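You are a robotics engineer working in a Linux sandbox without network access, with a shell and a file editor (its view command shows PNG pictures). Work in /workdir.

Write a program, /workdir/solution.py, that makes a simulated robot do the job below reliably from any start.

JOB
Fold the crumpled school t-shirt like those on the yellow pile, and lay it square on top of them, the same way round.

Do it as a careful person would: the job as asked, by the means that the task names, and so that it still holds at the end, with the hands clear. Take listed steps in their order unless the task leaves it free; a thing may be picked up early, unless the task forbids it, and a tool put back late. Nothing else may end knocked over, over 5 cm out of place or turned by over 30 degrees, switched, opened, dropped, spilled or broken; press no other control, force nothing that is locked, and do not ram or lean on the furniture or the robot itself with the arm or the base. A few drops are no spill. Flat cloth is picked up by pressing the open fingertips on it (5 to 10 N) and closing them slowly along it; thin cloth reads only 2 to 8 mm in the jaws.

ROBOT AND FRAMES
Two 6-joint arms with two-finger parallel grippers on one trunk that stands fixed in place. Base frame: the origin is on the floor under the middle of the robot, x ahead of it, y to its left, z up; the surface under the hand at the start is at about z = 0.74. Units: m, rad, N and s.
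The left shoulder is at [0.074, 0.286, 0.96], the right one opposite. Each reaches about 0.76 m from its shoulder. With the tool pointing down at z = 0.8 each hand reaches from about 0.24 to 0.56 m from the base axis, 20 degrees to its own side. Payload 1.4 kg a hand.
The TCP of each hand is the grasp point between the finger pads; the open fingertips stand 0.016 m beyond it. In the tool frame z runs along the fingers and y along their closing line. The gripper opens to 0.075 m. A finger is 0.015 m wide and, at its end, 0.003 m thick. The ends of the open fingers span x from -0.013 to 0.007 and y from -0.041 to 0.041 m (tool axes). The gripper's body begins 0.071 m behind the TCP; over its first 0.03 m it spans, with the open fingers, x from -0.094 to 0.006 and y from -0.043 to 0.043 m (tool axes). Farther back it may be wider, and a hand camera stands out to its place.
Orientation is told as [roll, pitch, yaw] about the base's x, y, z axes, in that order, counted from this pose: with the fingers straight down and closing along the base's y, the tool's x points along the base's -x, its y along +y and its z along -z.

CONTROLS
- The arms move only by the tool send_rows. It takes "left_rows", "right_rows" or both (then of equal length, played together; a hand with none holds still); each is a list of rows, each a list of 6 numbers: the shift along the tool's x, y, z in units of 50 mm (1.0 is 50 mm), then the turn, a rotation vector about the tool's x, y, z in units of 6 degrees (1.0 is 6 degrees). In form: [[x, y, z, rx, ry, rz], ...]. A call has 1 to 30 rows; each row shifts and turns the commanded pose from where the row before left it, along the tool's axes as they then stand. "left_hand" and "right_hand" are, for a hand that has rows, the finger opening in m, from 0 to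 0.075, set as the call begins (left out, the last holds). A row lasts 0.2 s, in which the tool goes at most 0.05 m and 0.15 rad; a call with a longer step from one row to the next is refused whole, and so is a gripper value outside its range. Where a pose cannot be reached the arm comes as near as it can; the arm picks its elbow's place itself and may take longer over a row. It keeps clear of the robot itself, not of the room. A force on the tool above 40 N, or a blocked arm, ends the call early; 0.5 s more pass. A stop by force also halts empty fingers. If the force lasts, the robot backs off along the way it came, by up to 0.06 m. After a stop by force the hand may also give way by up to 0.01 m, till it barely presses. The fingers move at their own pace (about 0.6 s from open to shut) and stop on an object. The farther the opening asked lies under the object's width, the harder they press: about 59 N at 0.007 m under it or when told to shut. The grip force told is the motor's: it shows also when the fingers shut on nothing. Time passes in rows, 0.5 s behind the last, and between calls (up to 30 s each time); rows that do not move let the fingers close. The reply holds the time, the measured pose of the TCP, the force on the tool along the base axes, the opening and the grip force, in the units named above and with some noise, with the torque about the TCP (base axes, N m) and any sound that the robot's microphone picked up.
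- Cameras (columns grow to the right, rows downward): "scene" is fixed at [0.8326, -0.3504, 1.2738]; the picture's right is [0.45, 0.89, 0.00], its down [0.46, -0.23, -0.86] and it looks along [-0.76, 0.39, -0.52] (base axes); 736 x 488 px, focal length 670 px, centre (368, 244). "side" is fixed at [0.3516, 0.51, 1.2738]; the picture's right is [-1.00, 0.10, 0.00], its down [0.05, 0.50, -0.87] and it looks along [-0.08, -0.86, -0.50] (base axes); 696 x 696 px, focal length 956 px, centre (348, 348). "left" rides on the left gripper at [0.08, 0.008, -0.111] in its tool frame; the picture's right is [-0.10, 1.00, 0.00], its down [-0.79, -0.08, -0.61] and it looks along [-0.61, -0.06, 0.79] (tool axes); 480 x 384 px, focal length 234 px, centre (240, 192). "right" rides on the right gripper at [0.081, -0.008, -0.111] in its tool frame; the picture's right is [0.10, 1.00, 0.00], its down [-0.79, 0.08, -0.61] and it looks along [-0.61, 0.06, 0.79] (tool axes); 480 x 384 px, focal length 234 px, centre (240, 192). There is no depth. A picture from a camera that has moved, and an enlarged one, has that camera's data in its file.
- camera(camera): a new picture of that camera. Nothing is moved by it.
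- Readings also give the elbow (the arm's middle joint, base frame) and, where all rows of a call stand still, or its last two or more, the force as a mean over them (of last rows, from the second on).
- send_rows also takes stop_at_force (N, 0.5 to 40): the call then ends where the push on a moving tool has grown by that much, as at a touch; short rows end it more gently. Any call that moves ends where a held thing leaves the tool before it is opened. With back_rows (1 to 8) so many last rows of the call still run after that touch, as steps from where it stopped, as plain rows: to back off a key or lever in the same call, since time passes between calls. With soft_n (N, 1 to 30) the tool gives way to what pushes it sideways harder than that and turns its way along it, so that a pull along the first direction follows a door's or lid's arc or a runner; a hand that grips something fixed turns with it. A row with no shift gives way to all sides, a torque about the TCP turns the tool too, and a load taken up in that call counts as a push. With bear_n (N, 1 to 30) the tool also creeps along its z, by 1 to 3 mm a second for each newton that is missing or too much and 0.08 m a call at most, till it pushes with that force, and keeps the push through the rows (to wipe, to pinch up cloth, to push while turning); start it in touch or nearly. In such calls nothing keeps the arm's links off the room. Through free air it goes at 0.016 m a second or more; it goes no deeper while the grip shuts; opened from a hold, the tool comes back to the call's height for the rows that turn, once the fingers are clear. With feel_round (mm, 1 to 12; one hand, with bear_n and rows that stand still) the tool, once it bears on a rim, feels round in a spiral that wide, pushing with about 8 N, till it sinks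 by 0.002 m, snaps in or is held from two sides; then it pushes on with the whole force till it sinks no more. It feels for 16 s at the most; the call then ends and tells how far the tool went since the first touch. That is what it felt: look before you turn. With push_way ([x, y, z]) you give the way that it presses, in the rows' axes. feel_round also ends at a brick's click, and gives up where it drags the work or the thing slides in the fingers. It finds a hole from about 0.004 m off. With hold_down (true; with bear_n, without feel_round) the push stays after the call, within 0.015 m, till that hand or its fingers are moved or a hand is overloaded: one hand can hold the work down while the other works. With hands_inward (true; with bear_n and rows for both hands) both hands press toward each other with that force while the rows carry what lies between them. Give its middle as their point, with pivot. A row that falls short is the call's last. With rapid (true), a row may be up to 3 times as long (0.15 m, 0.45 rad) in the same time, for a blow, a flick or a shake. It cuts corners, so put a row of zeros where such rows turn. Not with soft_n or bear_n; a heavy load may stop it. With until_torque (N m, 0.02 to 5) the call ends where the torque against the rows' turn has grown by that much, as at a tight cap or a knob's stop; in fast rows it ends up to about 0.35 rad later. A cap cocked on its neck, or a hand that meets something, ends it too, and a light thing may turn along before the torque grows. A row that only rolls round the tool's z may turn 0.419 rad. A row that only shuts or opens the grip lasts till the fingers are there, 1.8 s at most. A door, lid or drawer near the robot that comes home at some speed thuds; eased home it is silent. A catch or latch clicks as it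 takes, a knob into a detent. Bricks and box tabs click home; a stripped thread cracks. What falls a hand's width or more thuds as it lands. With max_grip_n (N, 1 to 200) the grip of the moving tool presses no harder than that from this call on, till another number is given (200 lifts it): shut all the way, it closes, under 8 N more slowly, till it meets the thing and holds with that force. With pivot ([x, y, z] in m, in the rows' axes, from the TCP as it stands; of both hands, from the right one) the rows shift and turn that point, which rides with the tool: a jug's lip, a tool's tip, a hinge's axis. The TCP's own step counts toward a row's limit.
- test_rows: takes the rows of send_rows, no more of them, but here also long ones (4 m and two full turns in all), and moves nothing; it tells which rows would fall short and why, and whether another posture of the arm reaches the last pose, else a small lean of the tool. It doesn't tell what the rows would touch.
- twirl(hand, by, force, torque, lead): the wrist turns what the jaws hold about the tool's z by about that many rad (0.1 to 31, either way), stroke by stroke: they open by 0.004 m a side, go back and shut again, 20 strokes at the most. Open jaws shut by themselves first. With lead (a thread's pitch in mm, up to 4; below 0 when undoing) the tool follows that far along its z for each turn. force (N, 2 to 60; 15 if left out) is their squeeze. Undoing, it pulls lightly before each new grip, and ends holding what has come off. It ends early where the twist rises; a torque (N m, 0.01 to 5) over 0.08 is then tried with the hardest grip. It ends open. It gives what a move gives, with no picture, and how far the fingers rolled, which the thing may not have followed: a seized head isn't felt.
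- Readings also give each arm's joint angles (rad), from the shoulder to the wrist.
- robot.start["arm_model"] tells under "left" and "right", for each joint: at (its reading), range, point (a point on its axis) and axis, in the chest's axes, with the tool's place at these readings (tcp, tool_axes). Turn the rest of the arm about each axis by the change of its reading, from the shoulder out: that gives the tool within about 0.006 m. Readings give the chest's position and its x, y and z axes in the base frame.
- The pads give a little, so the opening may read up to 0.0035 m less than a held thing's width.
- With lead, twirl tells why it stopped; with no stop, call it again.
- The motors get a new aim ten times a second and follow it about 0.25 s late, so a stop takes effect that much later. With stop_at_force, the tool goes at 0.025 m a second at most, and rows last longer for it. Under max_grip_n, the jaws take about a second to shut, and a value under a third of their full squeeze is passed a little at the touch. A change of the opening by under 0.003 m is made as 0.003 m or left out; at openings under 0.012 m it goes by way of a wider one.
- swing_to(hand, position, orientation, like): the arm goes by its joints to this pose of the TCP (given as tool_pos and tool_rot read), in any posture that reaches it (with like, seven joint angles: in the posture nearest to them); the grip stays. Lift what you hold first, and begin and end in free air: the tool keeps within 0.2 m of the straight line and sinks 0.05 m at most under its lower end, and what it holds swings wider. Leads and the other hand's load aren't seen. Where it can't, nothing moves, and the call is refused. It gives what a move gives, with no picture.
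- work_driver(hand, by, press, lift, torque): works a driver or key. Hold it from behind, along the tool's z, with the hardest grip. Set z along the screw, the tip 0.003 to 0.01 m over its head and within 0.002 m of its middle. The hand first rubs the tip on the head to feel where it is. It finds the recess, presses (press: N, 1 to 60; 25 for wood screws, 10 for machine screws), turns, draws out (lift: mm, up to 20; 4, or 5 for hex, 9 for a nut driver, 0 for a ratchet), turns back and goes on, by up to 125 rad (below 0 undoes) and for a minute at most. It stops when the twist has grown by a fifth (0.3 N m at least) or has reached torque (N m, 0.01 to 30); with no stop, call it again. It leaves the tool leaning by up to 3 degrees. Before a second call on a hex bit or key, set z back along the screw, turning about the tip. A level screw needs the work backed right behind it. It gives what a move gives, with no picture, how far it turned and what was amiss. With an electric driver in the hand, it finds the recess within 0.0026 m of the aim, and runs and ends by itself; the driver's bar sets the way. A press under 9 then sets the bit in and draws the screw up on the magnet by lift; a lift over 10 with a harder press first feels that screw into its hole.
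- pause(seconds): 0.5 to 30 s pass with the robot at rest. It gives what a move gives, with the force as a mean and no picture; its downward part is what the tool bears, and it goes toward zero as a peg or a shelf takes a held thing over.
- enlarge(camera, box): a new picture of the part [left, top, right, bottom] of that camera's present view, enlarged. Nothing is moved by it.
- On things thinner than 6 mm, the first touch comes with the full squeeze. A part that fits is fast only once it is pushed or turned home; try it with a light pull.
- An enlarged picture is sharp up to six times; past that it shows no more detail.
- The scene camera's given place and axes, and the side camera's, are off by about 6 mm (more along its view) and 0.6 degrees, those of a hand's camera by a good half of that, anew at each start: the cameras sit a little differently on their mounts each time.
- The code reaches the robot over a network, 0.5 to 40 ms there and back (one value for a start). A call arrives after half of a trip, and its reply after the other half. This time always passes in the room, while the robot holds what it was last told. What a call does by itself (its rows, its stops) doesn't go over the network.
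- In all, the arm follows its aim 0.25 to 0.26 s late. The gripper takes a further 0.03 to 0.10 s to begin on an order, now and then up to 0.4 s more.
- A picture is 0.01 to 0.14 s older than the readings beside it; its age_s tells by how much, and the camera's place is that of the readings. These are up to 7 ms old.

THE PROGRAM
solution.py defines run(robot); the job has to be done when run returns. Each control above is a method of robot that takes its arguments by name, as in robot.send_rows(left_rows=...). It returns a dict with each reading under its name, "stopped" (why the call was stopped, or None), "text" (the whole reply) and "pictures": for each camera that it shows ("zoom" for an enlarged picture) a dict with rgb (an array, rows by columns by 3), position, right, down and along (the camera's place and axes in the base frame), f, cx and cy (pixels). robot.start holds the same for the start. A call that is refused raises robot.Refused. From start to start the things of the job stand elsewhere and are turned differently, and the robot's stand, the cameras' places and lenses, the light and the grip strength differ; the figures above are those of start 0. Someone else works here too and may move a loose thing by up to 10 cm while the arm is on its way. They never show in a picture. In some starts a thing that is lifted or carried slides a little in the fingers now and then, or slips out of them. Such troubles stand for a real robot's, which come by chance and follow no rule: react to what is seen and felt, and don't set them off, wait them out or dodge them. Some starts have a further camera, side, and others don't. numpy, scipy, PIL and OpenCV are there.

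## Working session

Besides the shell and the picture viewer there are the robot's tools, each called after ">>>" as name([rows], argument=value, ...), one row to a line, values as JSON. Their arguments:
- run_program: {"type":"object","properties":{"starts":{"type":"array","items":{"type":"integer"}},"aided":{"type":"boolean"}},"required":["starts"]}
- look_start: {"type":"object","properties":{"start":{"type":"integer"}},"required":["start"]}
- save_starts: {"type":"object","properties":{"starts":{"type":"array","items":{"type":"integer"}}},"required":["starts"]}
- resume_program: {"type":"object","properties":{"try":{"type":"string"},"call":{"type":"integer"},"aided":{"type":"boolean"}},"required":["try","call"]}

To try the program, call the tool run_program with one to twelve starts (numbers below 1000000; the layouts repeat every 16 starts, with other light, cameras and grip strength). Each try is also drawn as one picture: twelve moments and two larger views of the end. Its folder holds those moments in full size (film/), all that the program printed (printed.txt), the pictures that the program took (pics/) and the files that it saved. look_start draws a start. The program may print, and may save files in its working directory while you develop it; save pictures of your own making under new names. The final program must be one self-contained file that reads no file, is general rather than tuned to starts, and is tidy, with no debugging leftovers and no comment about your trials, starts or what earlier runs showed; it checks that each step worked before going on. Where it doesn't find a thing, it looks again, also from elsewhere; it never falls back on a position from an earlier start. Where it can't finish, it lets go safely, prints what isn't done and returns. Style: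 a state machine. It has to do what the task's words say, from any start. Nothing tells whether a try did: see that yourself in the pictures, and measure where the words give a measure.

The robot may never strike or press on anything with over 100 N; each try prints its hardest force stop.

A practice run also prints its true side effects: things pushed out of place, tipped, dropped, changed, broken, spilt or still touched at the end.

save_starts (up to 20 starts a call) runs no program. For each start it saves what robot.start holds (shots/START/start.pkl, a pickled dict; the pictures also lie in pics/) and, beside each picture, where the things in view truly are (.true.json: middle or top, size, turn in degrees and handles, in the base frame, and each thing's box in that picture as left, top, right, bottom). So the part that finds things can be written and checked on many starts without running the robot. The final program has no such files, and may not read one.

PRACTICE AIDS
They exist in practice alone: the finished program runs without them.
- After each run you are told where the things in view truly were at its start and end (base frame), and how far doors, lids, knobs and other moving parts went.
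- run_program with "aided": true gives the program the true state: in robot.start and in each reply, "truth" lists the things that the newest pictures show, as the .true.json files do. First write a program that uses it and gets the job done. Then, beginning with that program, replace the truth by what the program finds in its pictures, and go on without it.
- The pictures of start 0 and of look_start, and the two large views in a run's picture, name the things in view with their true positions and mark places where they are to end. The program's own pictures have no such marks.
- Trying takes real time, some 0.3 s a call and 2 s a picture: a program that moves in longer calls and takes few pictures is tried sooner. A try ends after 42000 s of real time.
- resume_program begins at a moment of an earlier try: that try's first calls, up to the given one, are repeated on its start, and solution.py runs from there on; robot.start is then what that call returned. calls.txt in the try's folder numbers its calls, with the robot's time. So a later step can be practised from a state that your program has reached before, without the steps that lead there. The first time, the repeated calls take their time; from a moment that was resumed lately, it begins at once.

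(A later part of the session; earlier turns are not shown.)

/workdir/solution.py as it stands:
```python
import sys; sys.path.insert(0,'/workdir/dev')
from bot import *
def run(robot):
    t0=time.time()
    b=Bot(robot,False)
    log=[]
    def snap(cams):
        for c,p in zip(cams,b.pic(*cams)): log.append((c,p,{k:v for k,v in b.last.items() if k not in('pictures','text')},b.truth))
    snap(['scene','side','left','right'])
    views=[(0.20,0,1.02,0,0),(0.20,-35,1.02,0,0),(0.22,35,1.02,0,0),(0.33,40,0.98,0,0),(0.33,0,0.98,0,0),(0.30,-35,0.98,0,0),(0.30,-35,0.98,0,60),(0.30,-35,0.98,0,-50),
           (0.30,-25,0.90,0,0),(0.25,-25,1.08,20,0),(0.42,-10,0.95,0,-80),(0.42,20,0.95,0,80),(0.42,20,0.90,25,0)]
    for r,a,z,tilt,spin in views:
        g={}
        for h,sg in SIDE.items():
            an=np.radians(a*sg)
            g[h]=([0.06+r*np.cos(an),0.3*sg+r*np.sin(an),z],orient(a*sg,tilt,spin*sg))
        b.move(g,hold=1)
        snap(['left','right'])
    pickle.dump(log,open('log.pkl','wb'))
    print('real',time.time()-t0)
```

```bash
cd /workdir; cat dev/src/10_arm.py
```

```text
import cv2
import numpy as np
from scipy import ndimage
from scipy.spatial.transform import Rotation, Slerp

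# ---------------------------------------------------------------- the arms

TABLE = 0.74
SIDE = {'left': 1.0, 'right': -1.0}
OTHER = {'left': 'right', 'right': 'left'}
UP = np.array([0.0, 0.0, 1.0])
DOWN = np.diag([-1.0, 1.0, -1.0])
UPPER, FORE, FORE_BEND, WRIST, HAND, HAND_OFFSET = 0.264, 0.2522, 0.240, 0.0739, 0.1665, 0.0436
LIMITS = np.array([[-2.0, -1.536, 0.0, -1.536, -1.536, -2.059], [2.0, 2.059, 2.75, 1.536, 1.536, 2.059]])
FINGERTIP = np.array([-0.003, 0.0, 0.016])
HAND_CAMERA = np.array([0.08, 0.0, -0.111])
SHELF = np.array([[-0.15, -0.44, 0.80], [0.16, 0.44, 0.865]])
OPEN = 0.075
# Spheres (tool axes, radius) that enclose the gripper and its camera.
GRIPPER_BALLS = np.array([[-0.004, 0, -0.004, 0.016], [-0.015, 0, -0.035, 0.028], [-0.022, 0.022, -0.08, 0.032],
                          [-0.022, -0.022, -0.08, 0.032], [-0.068, 0.022, -0.078, 0.03], [-0.068, -0.022, -0.078, 0.03],
                          [-0.044, 0, -0.125, 0.04], [0.03, 0, -0.118, 0.016], [0.083, 0, -0.116, 0.024]])
# Spread of the arm's errors: six joint zeros, the camera's mount, the give of four joints under load.
ERROR_SPREAD = np.r_[np.radians([1.2, 1.2, 1.2, 2.5, 2.5, 2.5]), [0.003] * 3, np.radians([0.35] * 3),
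                     np.radians([0.15, 0.15, 0.5, 0.5])]


def unit(v):
    v = np.asarray(v, float)
    return v / np.maximum(np.linalg.norm(v, axis=-1, keepdims=True), 1e-9)


def dot(a, b):
    return (a * b).sum(-1)


def heading(angle):
    return np.stack([np.cos(angle), np.sin(angle)], -1)


def bearing(v):
    return np.arctan2(v[..., 1], v[..., 0])


def across(v):
    return np.stack([-v[..., 1], v[..., 0]], -1)


def wrap(angle, period=2 * np.pi):
    return (angle + period / 2) % period - period / 2


def at(xy, z):
    xy = np.asarray(xy, float)[..., :2]
    return np.concatenate([xy, np.broadcast_to(np.asarray(z, float), xy.shape[:-1])[..., None]], -1)


def turn(vector):
    vector = np.asarray(vector, float)
    return Rotation.from_rotvec(vector.reshape(-1, 3)).as_matrix().reshape(vector.shape + (3,))


def shoulder_axis(hand):
    return np.array([0.06, 0.3 * SIDE[hand], 0.96])


def posed(yaw, lean=(0.0, 0.0)):
    """Fingers down and turned by yaw, then swung by the length of lean towards its direction."""
    yaw = np.asarray(yaw, float)
    return turn(at(-across(np.asarray(lean, float)), 0.0)) @ turn(yaw[..., None] * UP) @ DOWN


def forward(hand, q):
    """Tool place and axes for joint angles, with the joints' places and axes."""
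    out, side = at(heading(q[..., 0]), 0.0), at(across(heading(q[..., 0])), 0.0)

    def link(angle):
        return np.sin(angle)[..., None] * out + np.cos(angle)[..., None] * UP

    pitch = q[..., 1:4].sum(-1)
    base = shoulder_axis(hand) + 0 * out
    shoulder = base + 0.02 * out
    elbow = shoulder + UPPER * link(q[..., 1])
    wrist = elbow + FORE * link(q[..., 1] + q[..., 2] - FORE_BEND)
    centre = wrist + WRIST * link(pitch)
    hinge = link(pitch + np.pi / 2)
    z = np.cos(q[..., 4:5]) * link(pitch) + np.sin(q[..., 4:5]) * side
    x = np.cos(q[..., 5:6]) * hinge + np.sin(q[..., 5:6]) * np.cross(z, hinge)
    places = np.stack([base, shoulder, elbow, wrist, centre, centre], -2)
    axes = np.stack([UP + 0 * out, side, side, side, hinge, z], -2)
    return centre + HAND * z + HAND_OFFSET * x, np.stack([x, np.cross(z, x), z], -1), places, axes


def inverse(hand, p, R):
    """Joint angles for a tool pose, and how far they stay inside the arm's range."""
    x, z = R[..., 0], R[..., 2]
    w = p - HAND * z - HAND_OFFSET * x - shoulder_axis(hand)
    swing = bearing(w)
    out, side = at(heading(swing), 0.0), at(across(heading(swing)), 0.0)
    pitch = wrap(np.arctan2(dot(z, out), z[..., 2]) - 2.2) + 2.2
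    r = np.hypot(w[..., 0], w[..., 1]) - 0.02 - WRIST * np.sin(pitch)
    h = w[..., 2] - WRIST * np.cos(pitch)
    span = np.hypot(r, h)
    bend = np.arccos(np.clip((span ** 2 - UPPER ** 2 - FORE ** 2) / (2 * UPPER * FORE), -1, 1))
    shoulder = np.arctan2(r, h) - np.arctan2(FORE * np.sin(bend), UPPER + FORE * np.cos(bend))
    hinge = np.cos(pitch)[..., None] * out - np.sin(pitch)[..., None] * UP
    q = np.stack([swing, shoulder, bend + FORE_BEND, pitch - shoulder - bend - FORE_BEND,
                  np.arcsin(np.clip(dot(z, side), -1, 1)), np.arctan2(dot(np.cross(hinge, x), z), dot(hinge, x))], -1)
    inside = np.minimum(q - LIMITS[0], LIMITS[1] - q).min(-1)
    return q, np.minimum(inside, 10 * (UPPER + FORE - span))


def balls(hand, q):
    """Centres and radii of spheres that enclose the arm; the gripper's come first."""
    p, R, places, axes = forward(hand, q)
    shoulder, elbow, wrist, centre = (places[..., k, :] for k in (1, 2, 3, 4))
    links = [centre, centre - 0.05 * axes[..., 4, :], (wrist + centre) / 2]
    links += [wrist + (elbow - wrist) * s for s in np.linspace(0, 1, 6)]
    links += [elbow + (shoulder - elbow) * s for s in np.linspace(0.2, 1.3, 6)]
    gripper = p[..., None, :] + np.einsum('...ij,kj->...ki', R, GRIPPER_BALLS[:, :3])
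    return (np.concatenate([gripper, np.stack(links, -2)], -2),
            np.r_[GRIPPER_BALLS[:, 3], [0.043] * 3, [0.048] * 6, [0.04] * 6])


def gap_between(one, two):
    distance = np.linalg.norm(one[0][..., :, None, :] - two[0][..., None, :, :], axis=-1)
    return (distance - one[1][:, None] - two[1]).min((-1, -2))


def own_gap(hand, q):
    """Least distance of the hand from the shelf, the mast, the table and its own upper arm."""
    centres, radii = balls(hand, q)
    near, size = centres[..., :12, :], radii[:12]
    shelf = np.linalg.norm(np.maximum(np.maximum(SHELF[0] - near, near - SHELF[1]), 0), axis=-1) - size
    mast = np.linalg.norm(centres[..., :2] - [-0.03, 0.0], axis=-1) - radii - 0.03
    table = near[..., 2:, 2] - size[2:] - TABLE
    arm = gap_between((centres[..., :9, :], radii[:9]), (centres[..., 15:, :], radii[15:]))
    return np.minimum(np.minimum(shelf.min(-1), mast.min(-1)), np.minimum(table.min(-1), arm))


def error_basis(hand, p, R):
    """How each of the arm's errors shifts and turns the tool (or its camera) at a pose as read."""
    _, _, places, axes = forward(hand, inverse(hand, p, R)[0])
    joints = np.concatenate([np.cross(axes, p[..., None, :] - places), axes], -1)
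    tool = np.swapaxes(R, -1, -2)
    mount = np.concatenate([np.concatenate([tool, 0 * tool], -1),
                            np.concatenate([np.cross(tool, -(R @ HAND_CAMERA)[..., None, :]), tool], -1)], -2)
    shoulder, elbow, wrist, centre = (places[..., k, :] for k in (1, 2, 3, 4))
    loads = [(1.2, (shoulder + elbow) / 2, 1), (1.0, (elbow + wrist) / 2, 2), (0.45, wrist, 2), (0.4, centre, 3),
             (0.8, centre + 0.07 * R[..., 2], 5)]
    torque = sum(dot(axes, np.cross(place[..., None, :] - places, -9.81 * mass * UP)) * (np.arange(6) <= last)
                 for mass, place, last in loads)
    return np.swapaxes(np.concatenate([joints, mount, (joints * torque[..., None])[..., 1:5, :]], -2), -1, -2)


class Arm:
    """One arm: its commanded pose, and the map between poses as read and true fingertip poses."""

    def __init__(self, hand, reading):
        self.hand = hand
        self.errors = np.zeros(len(ERROR_SPREAD))
        self.note(reading)
        self.aim = self.read
        self.unsure = True
        self.holding = False

    def note(self, reading):
        angles = reading[self.hand + '_tool_rot']
        self.read = np.array(reading[self.hand + '_tool_pos']), Rotation.from_euler('xyz', angles).as_matrix() @ DOWN
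        self.width = reading[self.hand + '_width']

    def _offset(self, p, R):
        errors = self.errors.copy()
        errors[6:12] = 0
        return error_basis(self.hand, p, R) @ errors

    def true(self, p, R):
        d = self._offset(p, R)
        R = turn(d[..., 3:]) @ R
        return p + d[..., :3] + R @ FINGERTIP, R

    def command(self, tip, R):
        p = tip - R @ FINGERTIP
        aim = p, R
        for _ in range(2):
            d = self._offset(*aim)
            aim = p - d[..., :3], turn(-d[..., 3:]) @ R
        return aim

    def solve(self, tip, R):
        """Joint angles for true fingertip poses and their slack: below zero a pose cannot be taken."""
        tip, R = np.broadcast_arrays(tip[..., None], R)
        q, inside = inverse(self.hand, *self.command(tip[..., 0], R))
        return q, np.minimum(inside - 0.05, 10 * own_gap(self.hand, q))

    @property
    def pose(self):
        return self.true(*self.aim)

    @property
    def tip(self):
        return self.true(*self.read)[0]

    @property
    def joints(self):
        return inverse(self.hand, *self.aim)[0]

    @property
    def balls(self):
        return balls(self.hand, self.joints)

    def lean_for(self, tips, yaws):
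        """Tool axes along a path with the least outward lean that reaches it, and the path's slack."""
        leans = np.radians(np.arange(0, 95, 5))
        outward = unit(tips[:, :2] - shoulder_axis(self.hand)[:2])
        R = posed(np.asarray(yaws)[:, None] + 0 * leans, outward[:, None] * leans[:, None])
        slack = self.solve(tips[:, None], R)[1]
        best = np.argmax(np.minimum(slack, 0.02) - 0.001 * leans, 1)
        rows = np.arange(len(tips))
        return R[rows, best], slack[rows, best].min()
```

```bash
cd /workdir; cat dev/src/20_sight.py
```

```text
# ---------------------------------------------------------------- pictures and maps

# The open gripper in the left hand's picture, in focal lengths from the centre; mirrored for the right.
GRIPPER_OUTLINE = (np.array([(172, 154), (188, 164), (190, 294), (228, 292), (230, 266), (294, 262), (285, 152),
                             (301, 144), (440, 272), (424, 320), (396, 420), (98, 420), (102, 342), (50, 284)])
                   - [240, 192]) / 233.6


def disc(radius):
    size = 2 * int(round(radius)) + 1
    return cv2.getStructuringElement(cv2.MORPH_ELLIPSE, (size, size))


def grown(mask, radius):
    """The mask widened by so many cells, or narrowed for a radius below zero."""
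    change = cv2.dilate if radius > 0 else cv2.erode
    return change(mask.astype(np.uint8), disc(abs(radius))) > 0


def blur(image, sigma):
    return cv2.GaussianBlur(image.astype(np.float32), (0, 0), sigma)


class Grid:
    """Square cells over a part of the table; rows run along x and columns along y."""

    def __init__(self, low, high, cell):
        self.low, self.cell = np.array(low, float), cell
        self.shape = tuple(np.ceil((np.array(high) - self.low) / cell).astype(int))
        self.xy = self.place(np.moveaxis(np.indices(self.shape), 0, -1))

    def place(self, index):
        return self.low + np.asarray(index) * self.cell

    def index(self, xy):
        return (np.asarray(xy)[..., :2] - self.low) / self.cell

    def sample(self, layer, xy, order=1):
        return ndimage.map_coordinates(layer.astype(np.float32), np.moveaxis(self.index(xy), -1, 0), order=order)

    def fill(self, polygon):
        mask = np.zeros(self.shape, np.uint8)
        cv2.fillPoly(mask, [np.round(self.index(polygon)[:, ::-1] * 16).astype(np.int32)], 1, shift=4)
        return mask > 0

    def outline(self, mask):
        contours = cv2.findContours(mask.astype(np.uint8), cv2.RETR_EXTERNAL, cv2.CHAIN_APPROX_NONE)[0]
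        return self.place(max(contours, key=cv2.contourArea)[:, 0, ::-1])


class View:
    """A hand camera's picture, with the pixels that show cloth and those that the robot hides."""

    def __init__(self, hand, picture, arms):
        self.hand, self.read = hand, arms[hand].read
        self.rgb = np.asarray(picture['rgb'])
        self.f, self.centre = picture['f'], np.array([picture['cx'], picture['cy']]) - 0.5
        self.given = np.array(picture['position']), np.array([picture[k] for k in ('right', 'down', 'along')])
        self.basis = error_basis(hand, *self.read)
        self.correct(self.basis @ arms[hand].errors)
        self.clear = self._unhidden(arms[OTHER[hand]])
        self._classify()

    def correct(self, offset):
        self.offset = offset
        R = turn(offset[3:])
        self.pivot = self.read[0] + offset[:3]
        self.position, self.axes = self.pivot + R @ (self.given[0] - self.read[0]), self.given[1] @ R.T

    def project(self, points):
        local = (points - self.position) @ self.axes.T
        depth = np.maximum(local[..., 2:], 1e-3)
        return self.centre + self.f * local[..., :2] / depth

    def ground(self, pixels, z=TABLE):
        rays = at((pixels - self.centre) / self.f, 1.0) @ self.axes
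        return self.position + rays * (z - self.position[2]) / rays[..., 2:]

    def flat(self, layer, grid, z=TABLE):
        pixels = self.project(at(grid.xy, z)).astype(np.float32)
        return cv2.remap(layer.astype(np.float32), pixels, None, cv2.INTER_LINEAR)

    def _unhidden(self, other):
        hidden = np.zeros(self.rgb.shape[:2], np.uint8)
        outline = self.centre + self.f * GRIPPER_OUTLINE * [SIDE[self.hand], 1]
        cv2.fillPoly(hidden, [outline.astype(np.int32)], 1)
        centres, radii = balls(other.hand, inverse(other.hand, *other.read)[0])
        ring = at(heading(np.linspace(0, 2 * np.pi, 12, endpoint=False)), 0.0)
        shell = np.r_[ring, np.roll(ring, 1, 1), np.roll(ring, 2, 1)]
        solids = [centre + shell * (radius + 0.012) for centre, radius in zip(centres, radii)]
        solids.append(np.stack(np.meshgrid(*np.linspace(*SHELF, 12).T), -1).reshape(-1, 3))
        for points in solids:
            points = points[(points - self.position) @ self.axes[2] > 0.03]
            if len(points) > 2:
                cv2.fillConvexPoly(hidden, cv2.convexHull(self.project(points).astype(np.int32)), 1)
        hidden[[0, -1]] = hidden[:, [0, -1]] = 1
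        return hidden == 0

    def _classify(self):
        colour = blur(self.rgb, 0.7) + 2
        light = colour.mean(-1)
        pale = self.clear & (colour.min(-1) > 0.55 * colour.max(-1))
        pale = pale if pale.sum() > 500 else self.clear | True
        bright = pale & (light >= np.percentile(light[pale], 70))
        self.colour = colour / np.median(colour[bright], 0)
        red, green, blue = np.moveaxis(self.colour, -1, 0)
        self.light = self.colour.mean(-1)
        self.pale = self.colour.min(-1) > 0.72 * self.colour.max(-1)
        self.badge = (green > 1.12 * red) & (blue < 0.8 * green) & (blue < 1.45 * red)
        self.cloth = self.badge | (blue < 0.66 * np.minimum(red, green)) & (green > 0.66 * red) & (self.light > 0.06)

    def grain(self, grid):
        """The faint mottling of the bare table, seen from above, and where it was seen."""
        bare = self.clear & ~grown(self.cloth, 5)
        bare &= grown(grown(self.pale & (self.light > 0.62), 3), -7)
        seen = (self.flat(bare, grid) > 0.99).astype(np.float32)
        level = self.flat(np.log(self.rgb.mean(-1) + 3), grid) * seen
        wide = blur(seen, 6) + 1e-6
        fine = (blur(level, 1.2) / (blur(seen, 1.2) + 1e-6) - blur(level, 6) / wide) * seen
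        return np.clip((fine - blur(fine, 6) / wide) * seen, -0.03, 0.03), seen


def match_grain(one, two, half=14, reach=24):
    """Cells of two views that show the same patch of the table."""
    box, pairs = (2 * half, 2 * half), []
    usable = (cv2.blur(one[1], box) > 0.8) & (cv2.blur(two[1], box) > 0.5)
    edge = half + reach
    usable[:edge] = usable[-edge:] = usable[:, :edge] = usable[:, -edge:] = False
    for i, j in np.argwhere(usable[::half, ::half]) * half:
        patch = one[0][i - half:i + half, j - half:j + half]
        if (np.abs(patch) > 0.0299).mean() > 0.03:
            continue
        score = cv2.matchTemplate(two[0][i - edge:i + edge, j - edge:j + edge], patch, cv2.TM_CCORR_NORMED)
        _, best, _, (u, v) = cv2.minMaxLoc(score)
        if best > 0.55 and 0 < min(u, v) and max(u, v) < 2 * reach:
            before, after = score[[v - 1, v], [u, u - 1]], score[[v + 1, v], [u, u + 1]]
            shift = np.array([v, u]) - reach + 0.5 * (before - after) / (before + after - 2 * best - 1e-9)
            pairs.append([i, j, i + shift[0], j + shift[1]])
    if len(pairs) < 4:
        return np.zeros((0, 4))
    pairs = np.array(pairs) - 0.5
    model, agreed = cv2.estimateAffinePartial2D(pairs[:, :2].copy(), pairs[:, 2:].copy(), ransacReprojThreshold=2.5)
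    if model is None or agreed.sum() < 4:
        return np.zeros((0, 4))
    return pairs[agreed[:, 0] > 0]


def ground_with_slope(view, pixels):
    """Where pixels meet the table, and how that changes with the view's offset."""
    points = view.ground(pixels)
    rays = points - view.position
    slide = np.concatenate([np.broadcast_to(np.eye(2), (len(points), 2, 2)), -(rays[:, :2] / rays[:, 2:])[..., None]], 2)
    swing = np.swapaxes(np.cross(np.eye(3), (points - view.pivot)[:, None]), 1, 2)
    return points[:, :2], np.concatenate([slide, slide @ swing], 2)


def calibrate(views, arms, grid):
    """Fit both arms' errors so that all views agree on the table; returns the table points they agree on."""
    count = len(ERROR_SPREAD)
    basis = np.zeros((6 * len(views), 2 * count))
    for k, view in enumerate(views):
        first = count * (view.hand == 'right')
        basis[6 * k:6 * k + 6, first:first + count] = view.basis
    spread = np.tile(ERROR_SPREAD, 2) ** 2
    play = np.tile([0.001] * 3 + [0.0025] * 3, len(views)) ** 2
    prior = np.linalg.inv(basis * spread @ basis.T + np.diag(play))
    offsets = np.concatenate([view.offset for view in views])
    for _ in range(2):
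        grains = [view.grain(grid) for view in views]
        links = []
        for i, j in zip(*np.triu_indices(len(views), 1)):
            pairs = match_grain(grains[i], grains[j])
            if len(pairs):
                links.append((i, j, views[i].project(at(grid.place(pairs[:, :2]), TABLE)),
                              views[j].project(at(grid.place(pairs[:, 2:]), TABLE))))
        for step in range(8):
            normal, pull, agreed = prior.copy(), prior @ offsets, [np.zeros((0, 2))]
            for i, j, one, two in links:
                (a, slope_a), (b, slope_b) = ground_with_slope(views[i], one), ground_with_slope(views[j], two)
                miss = np.linalg.norm(a - b, axis=1)
                weight = 1 / (1 + (miss / max(0.002, 0.02 * 0.5 ** step)) ** 2) / 0.003 ** 2
                slope, rows = np.concatenate([slope_a, -slope_b], 2), np.r_[6 * i:6 * i + 6, 6 * j:6 * j + 6]
                normal[np.ix_(rows, rows)] += np.einsum('n,nia,nib->ab', weight, slope, slope)
                pull[rows] += np.einsum('n,nia,ni->a', weight, slope, a - b)
                agreed.append(a[miss < 0.003] if np.median(miss) < 0.003 else a[:0])
            offsets = offsets - np.linalg.solve(normal, pull)
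            for view, offset in zip(views, offsets.reshape(-1, 6)):
                view.correct(offset)
    errors = spread * (basis.T @ prior @ offsets)
    arms['left'].errors, arms['right'].errors = errors[:count], errors[count:]
    return np.concatenate(agreed)


class Map:
    """What several views show at one height, seen from above: cloth is what all of them take for cloth."""

    def __init__(self, views, grid, z=TABLE + 0.004):
        self.grid, self.views = grid, views
        self.seen = np.zeros(grid.shape, bool)
        bare, best = np.zeros(grid.shape, bool), np.zeros(grid.shape)
        self.colour, self.badge = np.zeros(grid.shape + (3,), np.float32), np.zeros(grid.shape, bool)
        for view in views:
            rays = at(grid.xy, z) - view.position
            quality = rays[..., 2] ** 2 / dot(rays, rays) * (view.flat(view.clear, grid, z) > 0.99)
            seen = quality > 0.12
            self.seen |= seen
            bare |= seen & (view.flat(view.cloth, grid, z) < 0.5)
            better = seen & (quality > best)
            best[better] = quality[better]
            self.colour[better] = view.flat(view.colour, grid, z)[better]
            self.badge |= seen & (view.flat(view.badge, grid, z) > 0.5)
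        self.cloth = grown(grown(self.seen & ~bare, -1), 1)
        self.badge &= self.cloth

    def blobs(self, least=0.006):
        labels, count = ndimage.label(grown(self.cloth, 1))
        masks = [ndimage.binary_fill_holes(self.cloth & (labels == k + 1)) for k in range(count)
                 if (labels == k + 1).sum() * self.grid.cell ** 2 > least]
        return sorted(masks, key=np.sum, reverse=True)
```

```bash
cd /workdir; cat dev/src/30_move.py; cat dev/devhooks.py; cat dev/build.py; cat dev/util.py dev/show.py
```

```text
# ---------------------------------------------------------------- moving


class Setback(Exception):
    """A step did not work out; the job lets go and takes stock anew."""


class Hands:
    """Moves both arms along true fingertip poses and takes their pictures."""

    def __init__(self, robot):
        self.robot = robot
        self.arms = {hand: Arm(hand, robot.start) for hand in SIDE}
        self.lookouts = {}

    def __getitem__(self, hand):
        return self.arms[hand]

    def send(self, aims, grip=None, touching=False, **options):
        """Play commanded poses, one a row, and check that whatever was held still is."""
        length = len(next(iter(aims.values()))[0])
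        for first in range(0, length, 30):
            call = dict(options)
            for hand, (places, axes) in aims.items():
                arm = self.arms[hand]
                p = np.r_[[arm.aim[0]], places[first:first + 30]]
                R = np.r_[[arm.aim[1]], axes[first:first + 30]]
                shifts = np.einsum('nji,nj->ni', R[:-1], np.diff(p, axis=0)) / 0.05
                turns = Rotation.from_matrix(np.swapaxes(R[:-1], 1, 2) @ R[1:]).as_rotvec() / np.radians(6)
                call[hand + '_rows'] = np.hstack([shifts, turns]).tolist()
                if grip and hand in grip:
                    call[hand + '_hand'] = float(grip[hand])
                    arm.holding &= grip[hand] == 0
                arm.aim = p[-1], R[-1]
            reply = self.robot.send_rows(**call)
            for hand, arm in self.arms.items():
                arm.note(reply)
                if hand in aims:
                    self._follow(arm, reply, touching)
            self.trace_call(call, reply)  # DEV
            if any(arm.holding and arm.width < 0.0006 for arm in self.arms.values()):
                raise Setback('the shirt slipped from the fingers')
            if reply['stopped'] and 'stop_at_force' not in options:
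                raise Setback('a move was stopped: %s' % reply['stopped'])
            if reply['stopped']:
                return True
        return False

    @staticmethod
    def _follow(arm, reply, touching):
        """Keep the commanded pose in step with the robot's, which a stop or a push shifts."""
        cut_short = reply['stopped'] or any(key.startswith(arm.hand + ' hand out of reach') for key in reply)
        if touching and not cut_short:
            arm.unsure = True
            return
        share = 1.0 if cut_short or arm.unsure else 0.4
        lag = Rotation.from_matrix(arm.read[1] @ arm.aim[1].T).as_rotvec()
        arm.aim = arm.aim[0] + share * (arm.read[0] - arm.aim[0]), turn(share * lag) @ arm.aim[1]
        arm.unsure = bool(cut_short)

    def play(self, aims, step=0.048, swing=0.145, hold=0, **options):
        """Follow commanded poses, equally many for each hand, at an even pace."""
        paths, costs = {}, []
        for hand, (places, axes) in aims.items():
            aim = self.arms[hand].aim
            paths[hand] = places, turns = np.r_[[aim[0]], places], Rotation.from_matrix(np.r_[[aim[1]], axes])
            costs += [np.linalg.norm(np.diff(places, axis=0), axis=1) / step,
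                      (turns[:-1].inv() * turns[1:]).magnitude() / swing]
        clock = np.r_[0, np.cumsum(np.max(costs, 0) + 1e-6)]
        ticks = np.r_[np.linspace(0, clock[-1], int(np.ceil(clock[-1])) + 1)[1:], [clock[-1]] * hold]
        return self.send({hand: (np.stack([np.interp(ticks, clock, column) for column in places.T], -1),
                                 Slerp(clock, turns)(ticks).as_matrix())
                          for hand, (places, turns) in paths.items()}, **options)

    def glide(self, paths, **options):
        """Follow true fingertip poses."""
        return self.play({hand: self.arms[hand].command(np.reshape(tips, (-1, 3)), np.reshape(axes, (-1, 3, 3)))
                          for hand, (tips, axes) in paths.items()}, **options)

    def shift(self, moves, **options):
        """Shift hands without turning them."""
        return self.play({hand: ((self.arms[hand].aim[0] + move)[None], self.arms[hand].aim[1][None])
                          for hand, move in moves.items()}, **options)

    def stay(self, hands, rows=1, **options):
        return self.send({hand: tuple(np.repeat(part[None], rows, 0) for part in self.arms[hand].aim)
                          for hand in hands}, **options)

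    def carry(self, routes, yaws=None, **options):
        """Take the fingertips through points, leaning the tools as far as the reach asks and turning them to yaws."""
        paths = {}
        for hand, points in routes.items():
            arm = self.arms[hand]
            tip, R = arm.pose
            points = np.r_[[tip], np.reshape(points, (-1, 3))]
            marks = np.linspace(0, len(points) - 1, 4 * len(points) - 3)[1:]
            tips = np.stack([np.interp(marks, np.arange(len(points)), column) for column in points.T], -1)
            outward = bearing(tips - shoulder_axis(hand))
            spin = wrap(yaw_of(R) - bearing(tip - shoulder_axis(hand)))
            goal = wrap((yaws or {}).get(hand, yaw_of(R)) - outward[-1])
            spins = np.clip(np.linspace(spin, goal, len(tips) + 1)[1:], -1.75, 1.75)
            paths[hand] = tips, arm.lean_for(tips, outward + spins)[0]
        return self.glide(paths, **options)

    def travel(self, goals, **options):
        """Go by the joints to joint angles, through free air and clear of the other arm."""
        shares = np.linspace(0, 1, 17)[1:, None]
        ways = {hand: self.arms[hand].joints + shares * (q - self.arms[hand].joints) for hand, q in goals.items()}
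        bodies = [balls(hand, ways[hand]) if hand in ways else self.arms[hand].balls for hand in SIDE]
        present = gap_between(self.arms['left'].balls, self.arms['right'].balls)
        gaps = gap_between(*bodies)
        if gaps[:-1].min() < min(0.01, present - 0.003, gaps[-1] - 0.003):
            self.trace('travel conflict', gaps.round(3))  # DEV
            self.stand_aside([hand for hand in SIDE if not self.arms[hand].holding])
            for hand, q in goals.items():
                self._swing({hand: q}, **options)
        else:
            self._swing(goals, **options)

    def _swing(self, goals, **options):
        aims = {}
        for hand, q in goals.items():
            start = self.arms[hand].joints
            places, axes = forward(hand, start + np.linspace(0, 1, 13)[1:, None] * (q - start))[:2]
            places[:, 2] = np.maximum(places[:, 2], min(self.arms[hand].aim[0][2], places[-1, 2]))
            aims[hand] = places, axes
        self.play(aims, step=0.07, swing=0.26, rapid=True, **options)

    def stand_aside(self, hands):
        """Park empty hands high up before their own shoulders."""
        self.rise(hands)
        self._swing({hand: np.array([0.15 * SIDE[hand], 0.0, 1.75, 1.35, 0.0, 0.0]) for hand in hands})

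    def rise(self, hands, height=TABLE + 0.11, **options):
        """Lift hands straight out of the cloth."""
        low = [hand for hand in hands if self.arms[hand].pose[0][2] < height - 0.01]
        if low:
            self.shift({hand: UP * (height - self.arms[hand].pose[0][2]) for hand in low}, **options)

    def let_go(self, hands, opening=0.03):
        self.stay(hands, grip={hand: opening for hand in hands}, touching=True)
        self.rise(hands)

    def view(self, hand):
        return View(hand, self.robot.camera(camera=hand)['pictures'][hand], self.arms)

    def _lookouts(self, hand):
        """Many high postures of an arm, with the place and axes of its camera."""
        if hand not in self.lookouts:
            q = np.random.default_rng(0).uniform([-1.1, -0.5, 0.6, 0.9, -0.6, -1.95], [1.1, 0.9, 1.9, 1.46, 0.6, 1.95],
                                                 (9000, 6))
            p, R = forward(hand, q)[:2]
            good = (p[:, 2] > TABLE + 0.2) & (R[:, 2, 2] < -0.7) & (own_gap(hand, q) > 0.02) & (np.abs(p[:, 1]) < 0.66)
            side = SIDE[hand]
            axes = np.array([[-0.1 * side, 0.995, 0], [-0.785, -0.079 * side, -0.615], [-0.612, -0.061 * side, 0.789]])
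            self.lookouts[hand] = q[good], p[good] + R[good] @ HAND_CAMERA, axes @ np.swapaxes(R[good], 1, 2)
        return self.lookouts[hand]

    def _best_lookout(self, hand, points, known, other):
        """The posture whose picture adds the most to what is known of these points."""
        q, places, axes = self._lookouts(hand)
        rays = points - places[:, None]
        local = rays @ np.swapaxes(axes, 1, 2)
        cells = np.clip(local[..., :2] / np.maximum(local[..., 2:], 1e-3) * [SIDE[hand], 1] * 50 + 60, 0, 119).astype(int)
        clear = np.zeros((120, 120), np.uint8)
        clear[23:98, 13:108] = 1
        cv2.fillPoly(clear, [(GRIPPER_OUTLINE * 50 + 60).astype(np.int32)], 0)
        quality = grown(clear, -3)[cells[..., 1], cells[..., 0]] * (0.4 - 0.6 * unit(rays)[..., 2] ** 3)
        effort = np.abs(q - self.arms[hand].joints).max(1)
        order = np.argsort(0.03 * effort - np.maximum(quality - known, 0).mean(1))[:150]
        ways, room = unit(rays[order]), other[0] - places[order, None]
        hidden = (np.linalg.norm(np.cross(ways[:, :, None], room[:, None]), axis=-1) < other[1] + 0.015).any(-1)
        quality = quality[order] * ~hidden
        score = np.maximum(quality - known, 0).mean(1) - 0.03 * effort[order]
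        score += 10 * np.minimum(gap_between(balls(hand, q[order]), other) - 0.04, 0)
        return q[order[np.argmax(score)]], quality[np.argmax(score)]

    def look(self, points, hands=tuple(SIDE), rounds=3, share=0.97):
        """Views from empty hands that together show these points."""
        self.rise(hands)
        known, views = np.zeros(len(points)), []
        for _ in range(rounds):
            goals, expected = {}, known
            for hand in sorted(hands, key=lambda name: -SIDE[name] * points[:, 1].mean()):
                other = OTHER[hand]
                if other in goals:
                    body = balls(other, goals[other])
                elif other in hands:
                    body = balls(other, np.array([0.15 * SIDE[other], 0.0, 1.75, 1.35, 0.0, 0.0]))
                else:
                    body = self.arms[other].balls
                goals[hand], quality = self._best_lookout(hand, points, 0.8 * expected, body)
                expected = np.maximum(expected, quality)
            self.travel(goals, grip={hand: OPEN for hand in hands}, hold=1)
            for hand in hands:
                view = self.view(hand)
                views.append(view)
                shown = ndimage.map_coordinates(view.clear, view.project(points)[:, ::-1].T, order=0)
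                known = np.maximum(known, shown * (0.4 - 0.6 * unit(points - view.position)[:, 2] ** 3))
            if (known > 0.45).mean() >= share:
                break
        return views

    def pinch_poses(self, hand, spot, closing=None, z=TABLE, slant=0.0):
        """Tool axes that reach a spot with both fingertips level, the best first, and their costs."""
        yaws = np.radians(np.arange(0, 360, 15)) + (0 if closing is None else bearing(closing))
        yaws, leans = (a.ravel() for a in np.meshgrid(yaws, np.radians(np.arange(-45, 46, 5))))
        R = posed(yaws, heading(yaws) * leans[:, None])
        q, slack = self.arms[hand].solve(at(spot, z), R)
        slack = np.minimum(slack, self.arms[hand].solve(at(spot, z + 0.07), R)[1])
        cost = leans ** 2 * 2 + 0.1 * q[:, 5] ** 2
        if closing is not None:
            cost += wrap(yaws + np.pi / 2 - bearing(closing), np.pi) ** 2 / max(slant, 1e-3) ** 2
        order = np.argsort(cost)
        order = order[(slack[order] > 0) & (cost[order] < 20)]
        return R[order], q[order], cost[order]

    def pinch(self, grasps, opening=0.04, force=6, z=TABLE, top=0.025):
        """Press open fingertips on the cloth at each (spot, axes) and close them along it."""
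        self.rise(list(grasps))
        above = {hand: self.arms[hand].solve(at(spot, z + 0.07), R)[0] for hand, (spot, R) in grasps.items()}
        self.travel(above, grip={hand: opening for hand in grasps})
        self.glide({hand: ([at(spot, z + top), at(spot, z + 0.007)], [R, R]) for hand, (spot, R) in grasps.items()},
                   step=0.025, touching=True)
        for hand, (spot, R) in grasps.items():
            way = (R.T @ -UP).tolist()
            self.stay([hand], 3, bear_n=force, push_way=way, touching=True)
            self.stay([hand], 3, grip={hand: 0.0}, bear_n=force, push_way=way, touching=True)
            arm = self.arms[hand]
            arm.aim = at(arm.aim[0], arm.read[0][2] - 0.001 * force), arm.aim[1]
            arm.holding = arm.width > 0.0008
        if not all(self.arms[hand].holding for hand in grasps):
            raise Setback('the fingers shut on nothing')


def yaw_of(R):
    """The yaw of tool axes once their lean is taken out."""
    axis = np.cross(R[:, 2], -UP)
    upright = turn(unit(axis) * np.arctan2(np.linalg.norm(axis), -R[2, 2])) @ R
    return bearing(-upright[:, 0])
import time, pickle, os, numpy as np, cv2
from PIL import Image
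np.set_printoptions(precision=3, suppress=True, linewidth=220)
class Link:
    """counts calls, keeps the newest truth"""
    def __init__(s, robot, n=0):
        s.robot=robot; s.start=robot.start; s.Refused=robot.Refused; s.n=n; s.truth=None; s.t=robot.start.get('time',0); s.t0=time.time()
    def __getattr__(s,name):
        if name.startswith('__'): raise AttributeError(name)
        f=getattr(s.robot,name)
        def g(**k):
            t=time.time(); r=f(**k); s.n+=1; s.real=time.time()-t
            s.dt=r.get('time',s.t)-s.t; s.t=r.get('time',s.t)
            for x in r.get('truth') or []:
                if 'neck' in x: s.truth=x
            return r
        return g
def log(*a):
    with open('log.txt','a') as f: print(*a,file=f)
def trace(self,*a):
    r=getattr(self,'robot',None) or self.hands.robot
    log(f'[{r.n} {r.t:.0f}s {time.time()-r.t0:.0f}]',*a)
def trace_call(self,call,reply):
    r=self.robot
    notes=[(k,v) for k,v in reply.items() if isinstance(v,str) and k!='text']
    s=' | '.join(f"{h[0]} n{len(call[h+'_rows'])} tip{self.arms[h].tip} lag{((self.arms[h].read[0]-self.arms[h].aim[0])*1000).round(0)} F{reply[h+'_force']} w{reply[h+'_width']}" for h in ('left','right') if h+'_rows' in call)
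    log(f'   {r.n} {r.t:.1f}s dt{r.dt:.1f} real{r.real:.0f}',s,[k for k in call if not k.endswith('_rows')],notes or '')
def picture(chart,marks=(),mask=None,lines=()):
    im=np.clip(chart.colour*215,0,255).astype('u1'); g=chart.grid
    im=np.ascontiguousarray(im)
    m=chart.cloth if mask is None else mask
    cs=cv2.findContours(m.astype('u1'),cv2.RETR_LIST,cv2.CHAIN_APPROX_NONE)[0]
    cv2.drawContours(im,cs,-1,(255,255,255),1)
    for L,c in lines: cv2.polylines(im,[np.round(g.index(L)[:,::-1]).astype('i4')],True,c,1)
    for p,c in marks: cv2.circle(im,tuple(int(v) for v in g.index(p)[::-1]),3,c,-1)
    return np.ascontiguousarray(im[::-1,::-1])
def keep(self,name,chart,marks=(),mask=None,lines=()):
    r=self.hands.robot; marks=[(p,(255,0,255)) for p in marks]; t=r.truth
    if t:
        marks+=[(p,c) for p,c in zip(t['own_corners']+[t['neck']],[(255,0,0),(255,90,0),(0,0,255),(0,160,255),(0,0,0)])]
        trace(self,name,'truth',t['own_corners'],t['neck'],t['lies_open'],t['top_z'])
    im=picture(chart,marks,mask,lines)
    cv2.putText(im,f'{os.path.basename(os.getcwd()).split("start")[-1]}:{r.n} {name}',(3,13),0,0.45,(0,255,0),1)
    Image.fromarray(im).save(f'm{r.n:04d}_{name}.png')
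    views=[{k:v for k,v in w.__dict__.items() if k in('hand','read','rgb','f','centre','given','offset','position','axes','pivot','basis')}|{'clear':np.packbits(w.clear)} for w in chart.views]
    pickle.dump(dict(views=views,low=chart.grid.low,shape=chart.grid.shape,cell=chart.grid.cell,truth=t),open(f'm{r.n:04d}_{name}.pkl','wb'))
def install(ns):
    ns['Hands'].trace=trace; ns['Hands'].trace_call=trace_call; ns['Job'].trace=trace; ns['Job'].keep=keep
#!/usr/bin/env python3
"""build.py [final] [exp.py]: concatenates src into solution.py"""
import sys,glob,re
src=''.join(open(f).read().rstrip('\n')+'\n\n' for f in sorted(glob.glob('/workdir/dev/src/*.py'))).rstrip('\n')+'\n'
if 'final' in sys.argv:
    src=''.join(l for l in src.splitlines(True) if not l.rstrip().endswith('# DEV'))
else:
    src+="\nimport sys; sys.path.insert(0,'/workdir/dev')\nimport devhooks; devhooks.install(globals())\n"
    for a in sys.argv[1:]: src+=open(a).read()
open('/workdir/solution.py','w').write(src)
compile(src,'solution.py','exec')
import json, pickle, numpy as np, cv2
from PIL import Image
def loadpic(path):
    d=json.load(open(path[:-4]+'.json'))
    d={k:(np.array(v) if isinstance(v,list) else v) for k,v in d.items()}
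    d['rgb']=np.array(Image.open(path).convert('RGB'))
    return d
def project(p,P):
    d=np.asarray(P,float)-p['position']
    z=d@p['along']
    return np.stack([p['cx']+p['f']*(d@p['right'])/z,p['cy']+p['f']*(d@p['down'])/z],-1),z
def backproject(p,uv,z):
    uv=np.asarray(uv,float)
    r=p['along']+(uv[...,:1]-p['cx'])/p['f']*p['right']+(uv[...,1:]-p['cy'])/p['f']*p['down']
    t=(z-p['position'][2])/r[...,2:]
    return p['position']+t*r
def ortho(p,z=0.74,x=(-0.3,1.1),y=(-1.0,1.0),res=0.004):
    xs=np.arange(x[1],x[0],-res); ys=np.arange(y[1],y[0],-res)
    X,Y=np.meshgrid(xs,ys,indexing='ij')
    uv,d=project(p,np.stack([X,Y,np.full_like(X,z)],-1))
    uv[d<=0.01]=-10
    return cv2.remap(p['rgb'],uv[...,0].astype('f4'),uv[...,1].astype('f4'),cv2.INTER_LINEAR)
def grid(im,x,y,res,step=0.1):
    im=np.ascontiguousarray(im)
    for v in np.arange(np.ceil(x[0]/step)*step,x[1],step):
        for w in np.arange(np.ceil(y[0]/step)*step,y[1],step):
            c=(int(round((y[1]-w)/res)),int(round((x[1]-v)/res)))
            cv2.circle(im,c,1,(255,0,0),-1)
    for v in np.arange(np.ceil(x[0]/step)*step,x[1],step): cv2.putText(im,'%.1f'%v,(0,int((x[1]-v)/res)+4),0,0.35,(255,0,255))
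    for w in np.arange(np.ceil(y[0]/step)*step,y[1],step*2): cv2.putText(im,'%.1f'%w,(int((y[1]-w)/res)-10,10),0,0.35,(255,0,255))
    return im
def tile(ims,cols,h=None):
    if h: ims=[cv2.resize(i,(int(i.shape[1]*h/i.shape[0]),h),interpolation=cv2.INTER_AREA) for i in ims]
    H=max(i.shape[0] for i in ims); W=max(i.shape[1] for i in ims)
    rows=(len(ims)+cols-1)//cols
    out=np.zeros((rows*H,cols*W,3),np.uint8)
    for k,i in enumerate(ims):
        if i.ndim==2: i=np.dstack([i]*3)
        out[k//cols*H:k//cols*H+i.shape[0],k%cols*W:k%cols*W+i.shape[1]]=i
    return out
def save(im,path='/tmp/v.png'): Image.fromarray(im).save(path)
#!/usr/bin/env python3
import sys,glob,os; sys.path.insert(0,'/workdir/dev')
from util import *
run=glob.glob('/workdir/runs/'+sys.argv[1]+'*')[0]
cols=int(sys.argv[2]); h=int(sys.argv[3])
pats=sys.argv[4:] or ['']
fs=[]
for p in pats: fs+=sorted(glob.glob(run+'/pics/*'+p+'*.png'))
ims=[]
for f in fs:
    im=np.array(Image.open(f).convert('RGB'))
    im=cv2.resize(im,(int(im.shape[1]*h/im.shape[0]),h),interpolation=cv2.INTER_AREA)
    cv2.putText(im,os.path.basename(f)[:-4],(3,14),0,0.5,(255,0,255),1); ims.append(im)
save(tile(ims,cols))
```

View /workdir/start0/pics/000_scene.png

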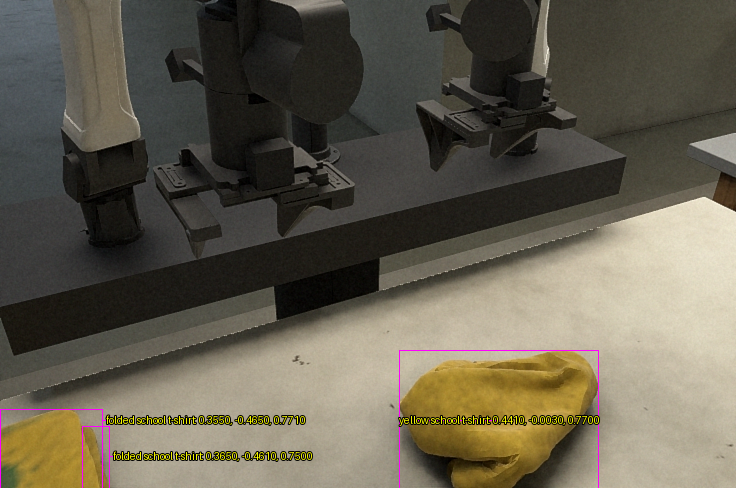

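```bash
cd /workdir; ls runs; ls runs/007_start0 | head -20; ls runs/007_start0/pics | head -50; cat dev/tex.py | head -80
```

```text
002_start1
003_start12
003_start13
003_start14
003_start4
004_start0
005_start0
006_start0
007_start0
008_start0
008_start1
008_start12
008_start13
008_start15
008_start2
008_start3
008_start4
008_start5
008_start7
008_start8
008_start9
calls.txt
film
film.png
pics
printed.txt
solution.py
084_scene.json
084_scene.png
090_right.json
090_right.png
091_scene.json
091_scene.png
094_right.json
094_right.png
import sys; sys.path.insert(0,'/workdir/dev')
from util import *
def tablemask(rgb):
    f=cv2.GaussianBlur(rgb.astype('f4'),(0,0),1.0)+1
    v=f.mean(-1); sat=(f.max(-1)-f.min(-1))/f.max(-1)
    grey=sat<0.38
    ref=np.percentile(v[grey],90)
    L=np.log(v); g=np.hypot(cv2.Sobel(L,cv2.CV_32F,1,0),cv2.Sobel(L,cv2.CV_32F,0,1))/8
    m=grey&(v>0.62*ref)
    m=cv2.morphologyEx(m.astype('u1'),cv2.MORPH_CLOSE,np.ones((7,7)))
    return cv2.erode(m,np.ones((9,9)))
def band(p,x,y,res,s1=1.2,s2=6):
    q=dict(p); q['rgb']=np.dstack([np.log(p['rgb'].astype('f4').mean(-1)+3),tablemask(p['rgb']).astype('f4')])
    o=ortho(q,0.74,x,y,res); m=(o[...,1]>0.99).astype('f4'); L=o[...,0]*m
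    G=lambda a,s: cv2.GaussianBlur(a,(0,0),s)
    hp=(G(L,s1)/(G(m,s1)+1e-6)-G(L,s2)/(G(m,s2)+1e-6))*m
    hp=(hp-G(hp,s2)/(G(m,s2)+1e-6))*m
    return np.clip(hp,-0.03,0.03),m
from scipy.spatial.transform import Rotation as Rot
X=(0.0,1.0);Y=(-1.0,1.0);RES=0.003
def band2(p):
    hp,m=band(p,X,Y,RES)
    return hp,m
def matches(A,ma,B,mb,h=14,S=22,step=14,thr=0.55):
    out=[]
    both=cv2.blur(ma,(2*h,2*h))>0.85
    both&=cv2.blur(mb,(2*h,2*h))>0.6
    I,J=np.nonzero(both[::step,::step])
    for i,j in zip(I*step,J*step):
        if min(i,j)<h+S or i>A.shape[0]-h-S or j>A.shape[1]-h-S: continue
        T=A[i-h:i+h,j-h:j+h]
        if np.abs(T).max()>0.0299 and (np.abs(T)>0.0299).mean()>0.03: continue
        c=cv2.matchTemplate(B[i-h-S:i+h+S,j-h-S:j+h+S],T,cv2.TM_CCORR_NORMED)
        _,v,_,(u,w)=cv2.minMaxLoc(c)
        if v<thr or min(u,w)<1 or max(u,w)>2*S-1: continue
        du=0.5*(c[w,u-1]-c[w,u+1])/(c[w,u-1]-2*v+c[w,u+1]); dw=0.5*(c[w-1,u]-c[w+1,u])/(c[w-1,u]-2*v+c[w+1,u])
        out.append((i-.5,j-.5,i-.5+w-S+dw,j-.5+u-S+du,v))
    return np.array(out).reshape(-1,5)
def toxy(ij): return np.stack([X[1]-ij[:,0]*RES,Y[1]-ij[:,1]*RES,np.full(len(ij),0.74)],-1)
def moved(p,d,c):
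    R=Rot.from_rotvec(d[3:]).as_matrix(); q=dict(p)
    for k in('right','down','along'): q[k]=R@p[k]
    q['position']=c+d[:3]+R@(p['position']-c); return q
def hit(p,uv,c):
    P=backproject(p,uv,0.74); r=P-p['position']
    A=np.zeros((len(P),2,3)); A[:,0,0]=A[:,1,1]=1; A[:,:,2]=-r[:,:2]/r[:,2:]
    a=P-c; S=np.zeros((len(P),3,3)); S[:,0,1]=a[:,2];S[:,0,2]=-a[:,1];S[:,1,0]=-a[:,2];S[:,1,2]=a[:,0];S[:,2,0]=a[:,1];S[:,2,1]=-a[:,0]
    return P[:,:2],np.concatenate([A,A@S],2)
def pairs(pics):
    bs=[band2(p) for p in pics]; M=[]
    for i in range(len(pics)):
        for j in range(i):
            m=matches(*bs[i],*bs[j])
            if len(m)<5: continue
            H,inl=cv2.estimateAffinePartial2D(m[:,:2].copy(),m[:,2:4].copy(),ransacReprojThreshold=2.5)
            if H is None or inl.sum()<5: continue
            m=m[inl[:,0]>0]
            M.append((i,j,toxy(m[:,:2]),toxy(m[:,2:4])))
    return M
def adjust(pics,cs,M,Pinv,d0=None,it=8):
    n=len(pics); d=np.zeros((n,6)) if d0 is None else d0.copy()
    for k in range(it):
        H=Pinv.copy(); g=Pinv@d.ravel(); rs=[]
        cur=[moved(p,d[i],cs[i]) for i,p in enumerate(pics)]
        for i,j,ua,ub in M:
            a,Ja=hit(cur[i],ua,cs[i]+d[i,:3]); b,Jb=hit(cur[j],ub,cs[j]+d[j,:3])
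            r=a-b; e=np.linalg.norm(r,axis=1); rs.append(e)
            s=max(0.002,0.02*0.5**k); w=1/(1+(e/s)**2)/0.003**2
            J=np.concatenate([Ja,-Jb],2); idx=np.r_[6*i:6*i+6,6*j:6*j+6]
            H[np.ix_(idx,idx)]+=np.einsum('n,nia,nib->ab',w,J,J); g[idx]+=np.einsum('n,nia,ni->a',w,J,r)
        d-=np.linalg.solve(H,g).reshape(n,6)
    return d,np.concatenate(rs),np.sqrt(np.diag(np.linalg.inv(H))).reshape(n,6)
from kin import *
def axes(hand,p,R):
    q,_=ik(hand,p,R)
    o=np.array([np.cos(q[0]),np.sin(q[0]),0]); a=np.array([-o[1],o[0],0]); Z=np.array([0,0,1.])
    base=np.array([0.06,0.3*SIDE[hand],0.96]); sh=base+0.02*o
    dirn=lambda t: np.sin(t)*o+np.cos(t)*Z
    el=sh+UPPER*dirn(q[1]); wr=el+FORE*dirn(q[1]+q[2]-0.24); w=wr+WRIST*dirn(q[1:4].sum())
    x0=dirn(q[1:4].sum()+np.pi/2)
```

View /workdir/runs/007_start0/film.png

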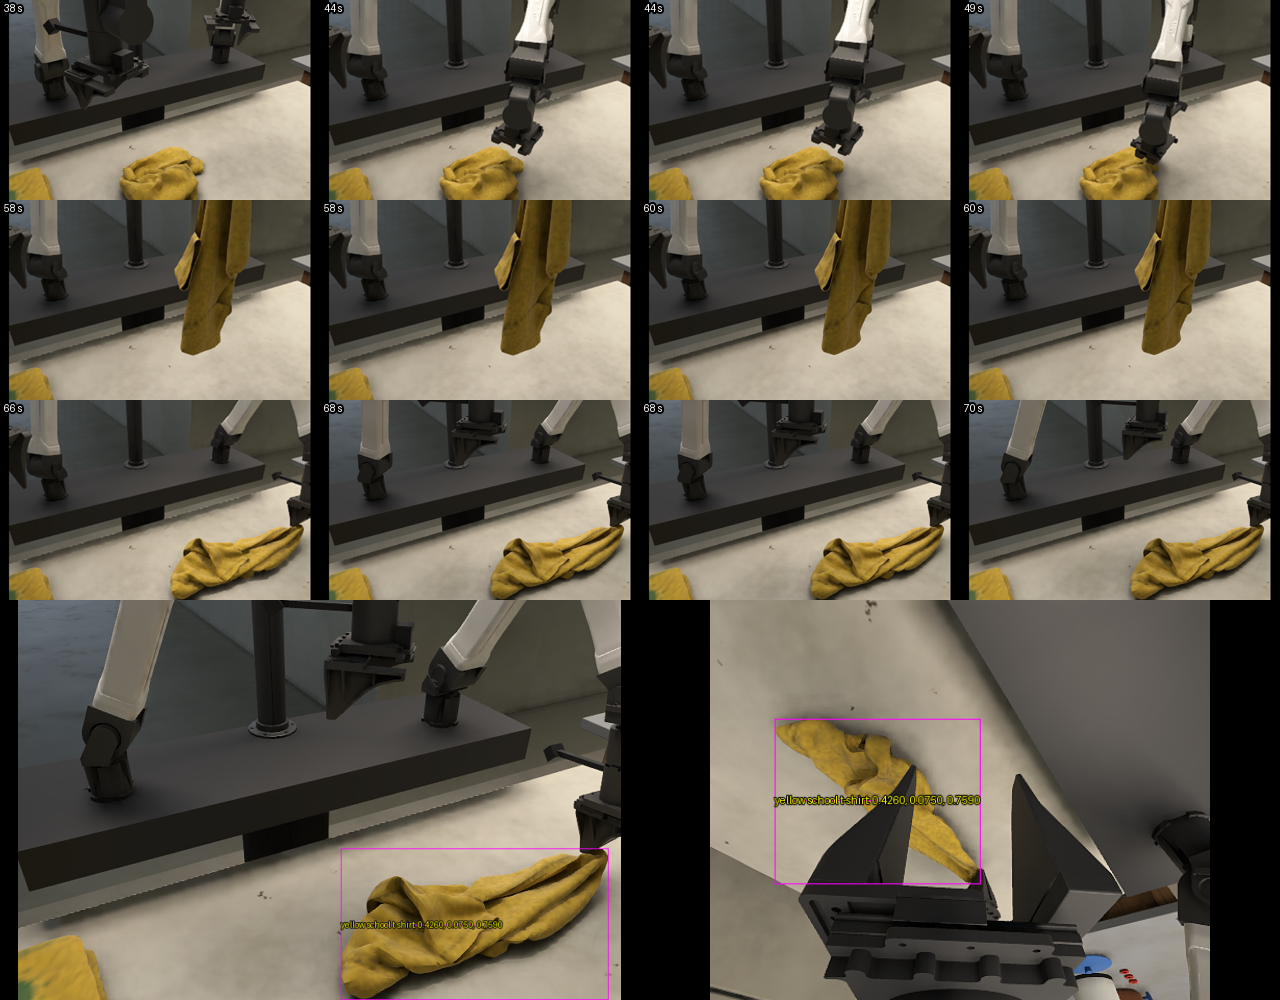

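```bash
cd /workdir; ls runs/006_start0/pics | grep png | tr '\n' ' '; ls runs/005_start0/pics | grep png | tr '\n' ' '; ls runs/004_start0/pics | grep png | tr '\n' ' '; python dev/show.py 006 4 300 side scene
```

```text
063_left.png 069_left.png 070_scene.png 072_left.png 073_scene.png 075_right.png 076_scene.png 079_right.png 081_right.png 082_scene.png 037_left.png 038_scene.png 040_left.png 041_scene.png 043_left.png 044_scene.png 046_left.png 047_scene.png 053_left.png 054_right.png 055_scene.png 000_left.png 000_right.png 000_scene.png 000_side.png 002_left.png 003_right.png 004_scene.png 005_side.png 008_left.png 009_right.png 011_left.png 012_right.png 013_scene.png 014_side.png 016_right.png 017_scene.png 018_side.png 021_right.png 022_scene.png 023_side.png 025_right.png 026_scene.png 027_side.png 029_right.png 030_scene.png 031_side.png 033_left.png 
```

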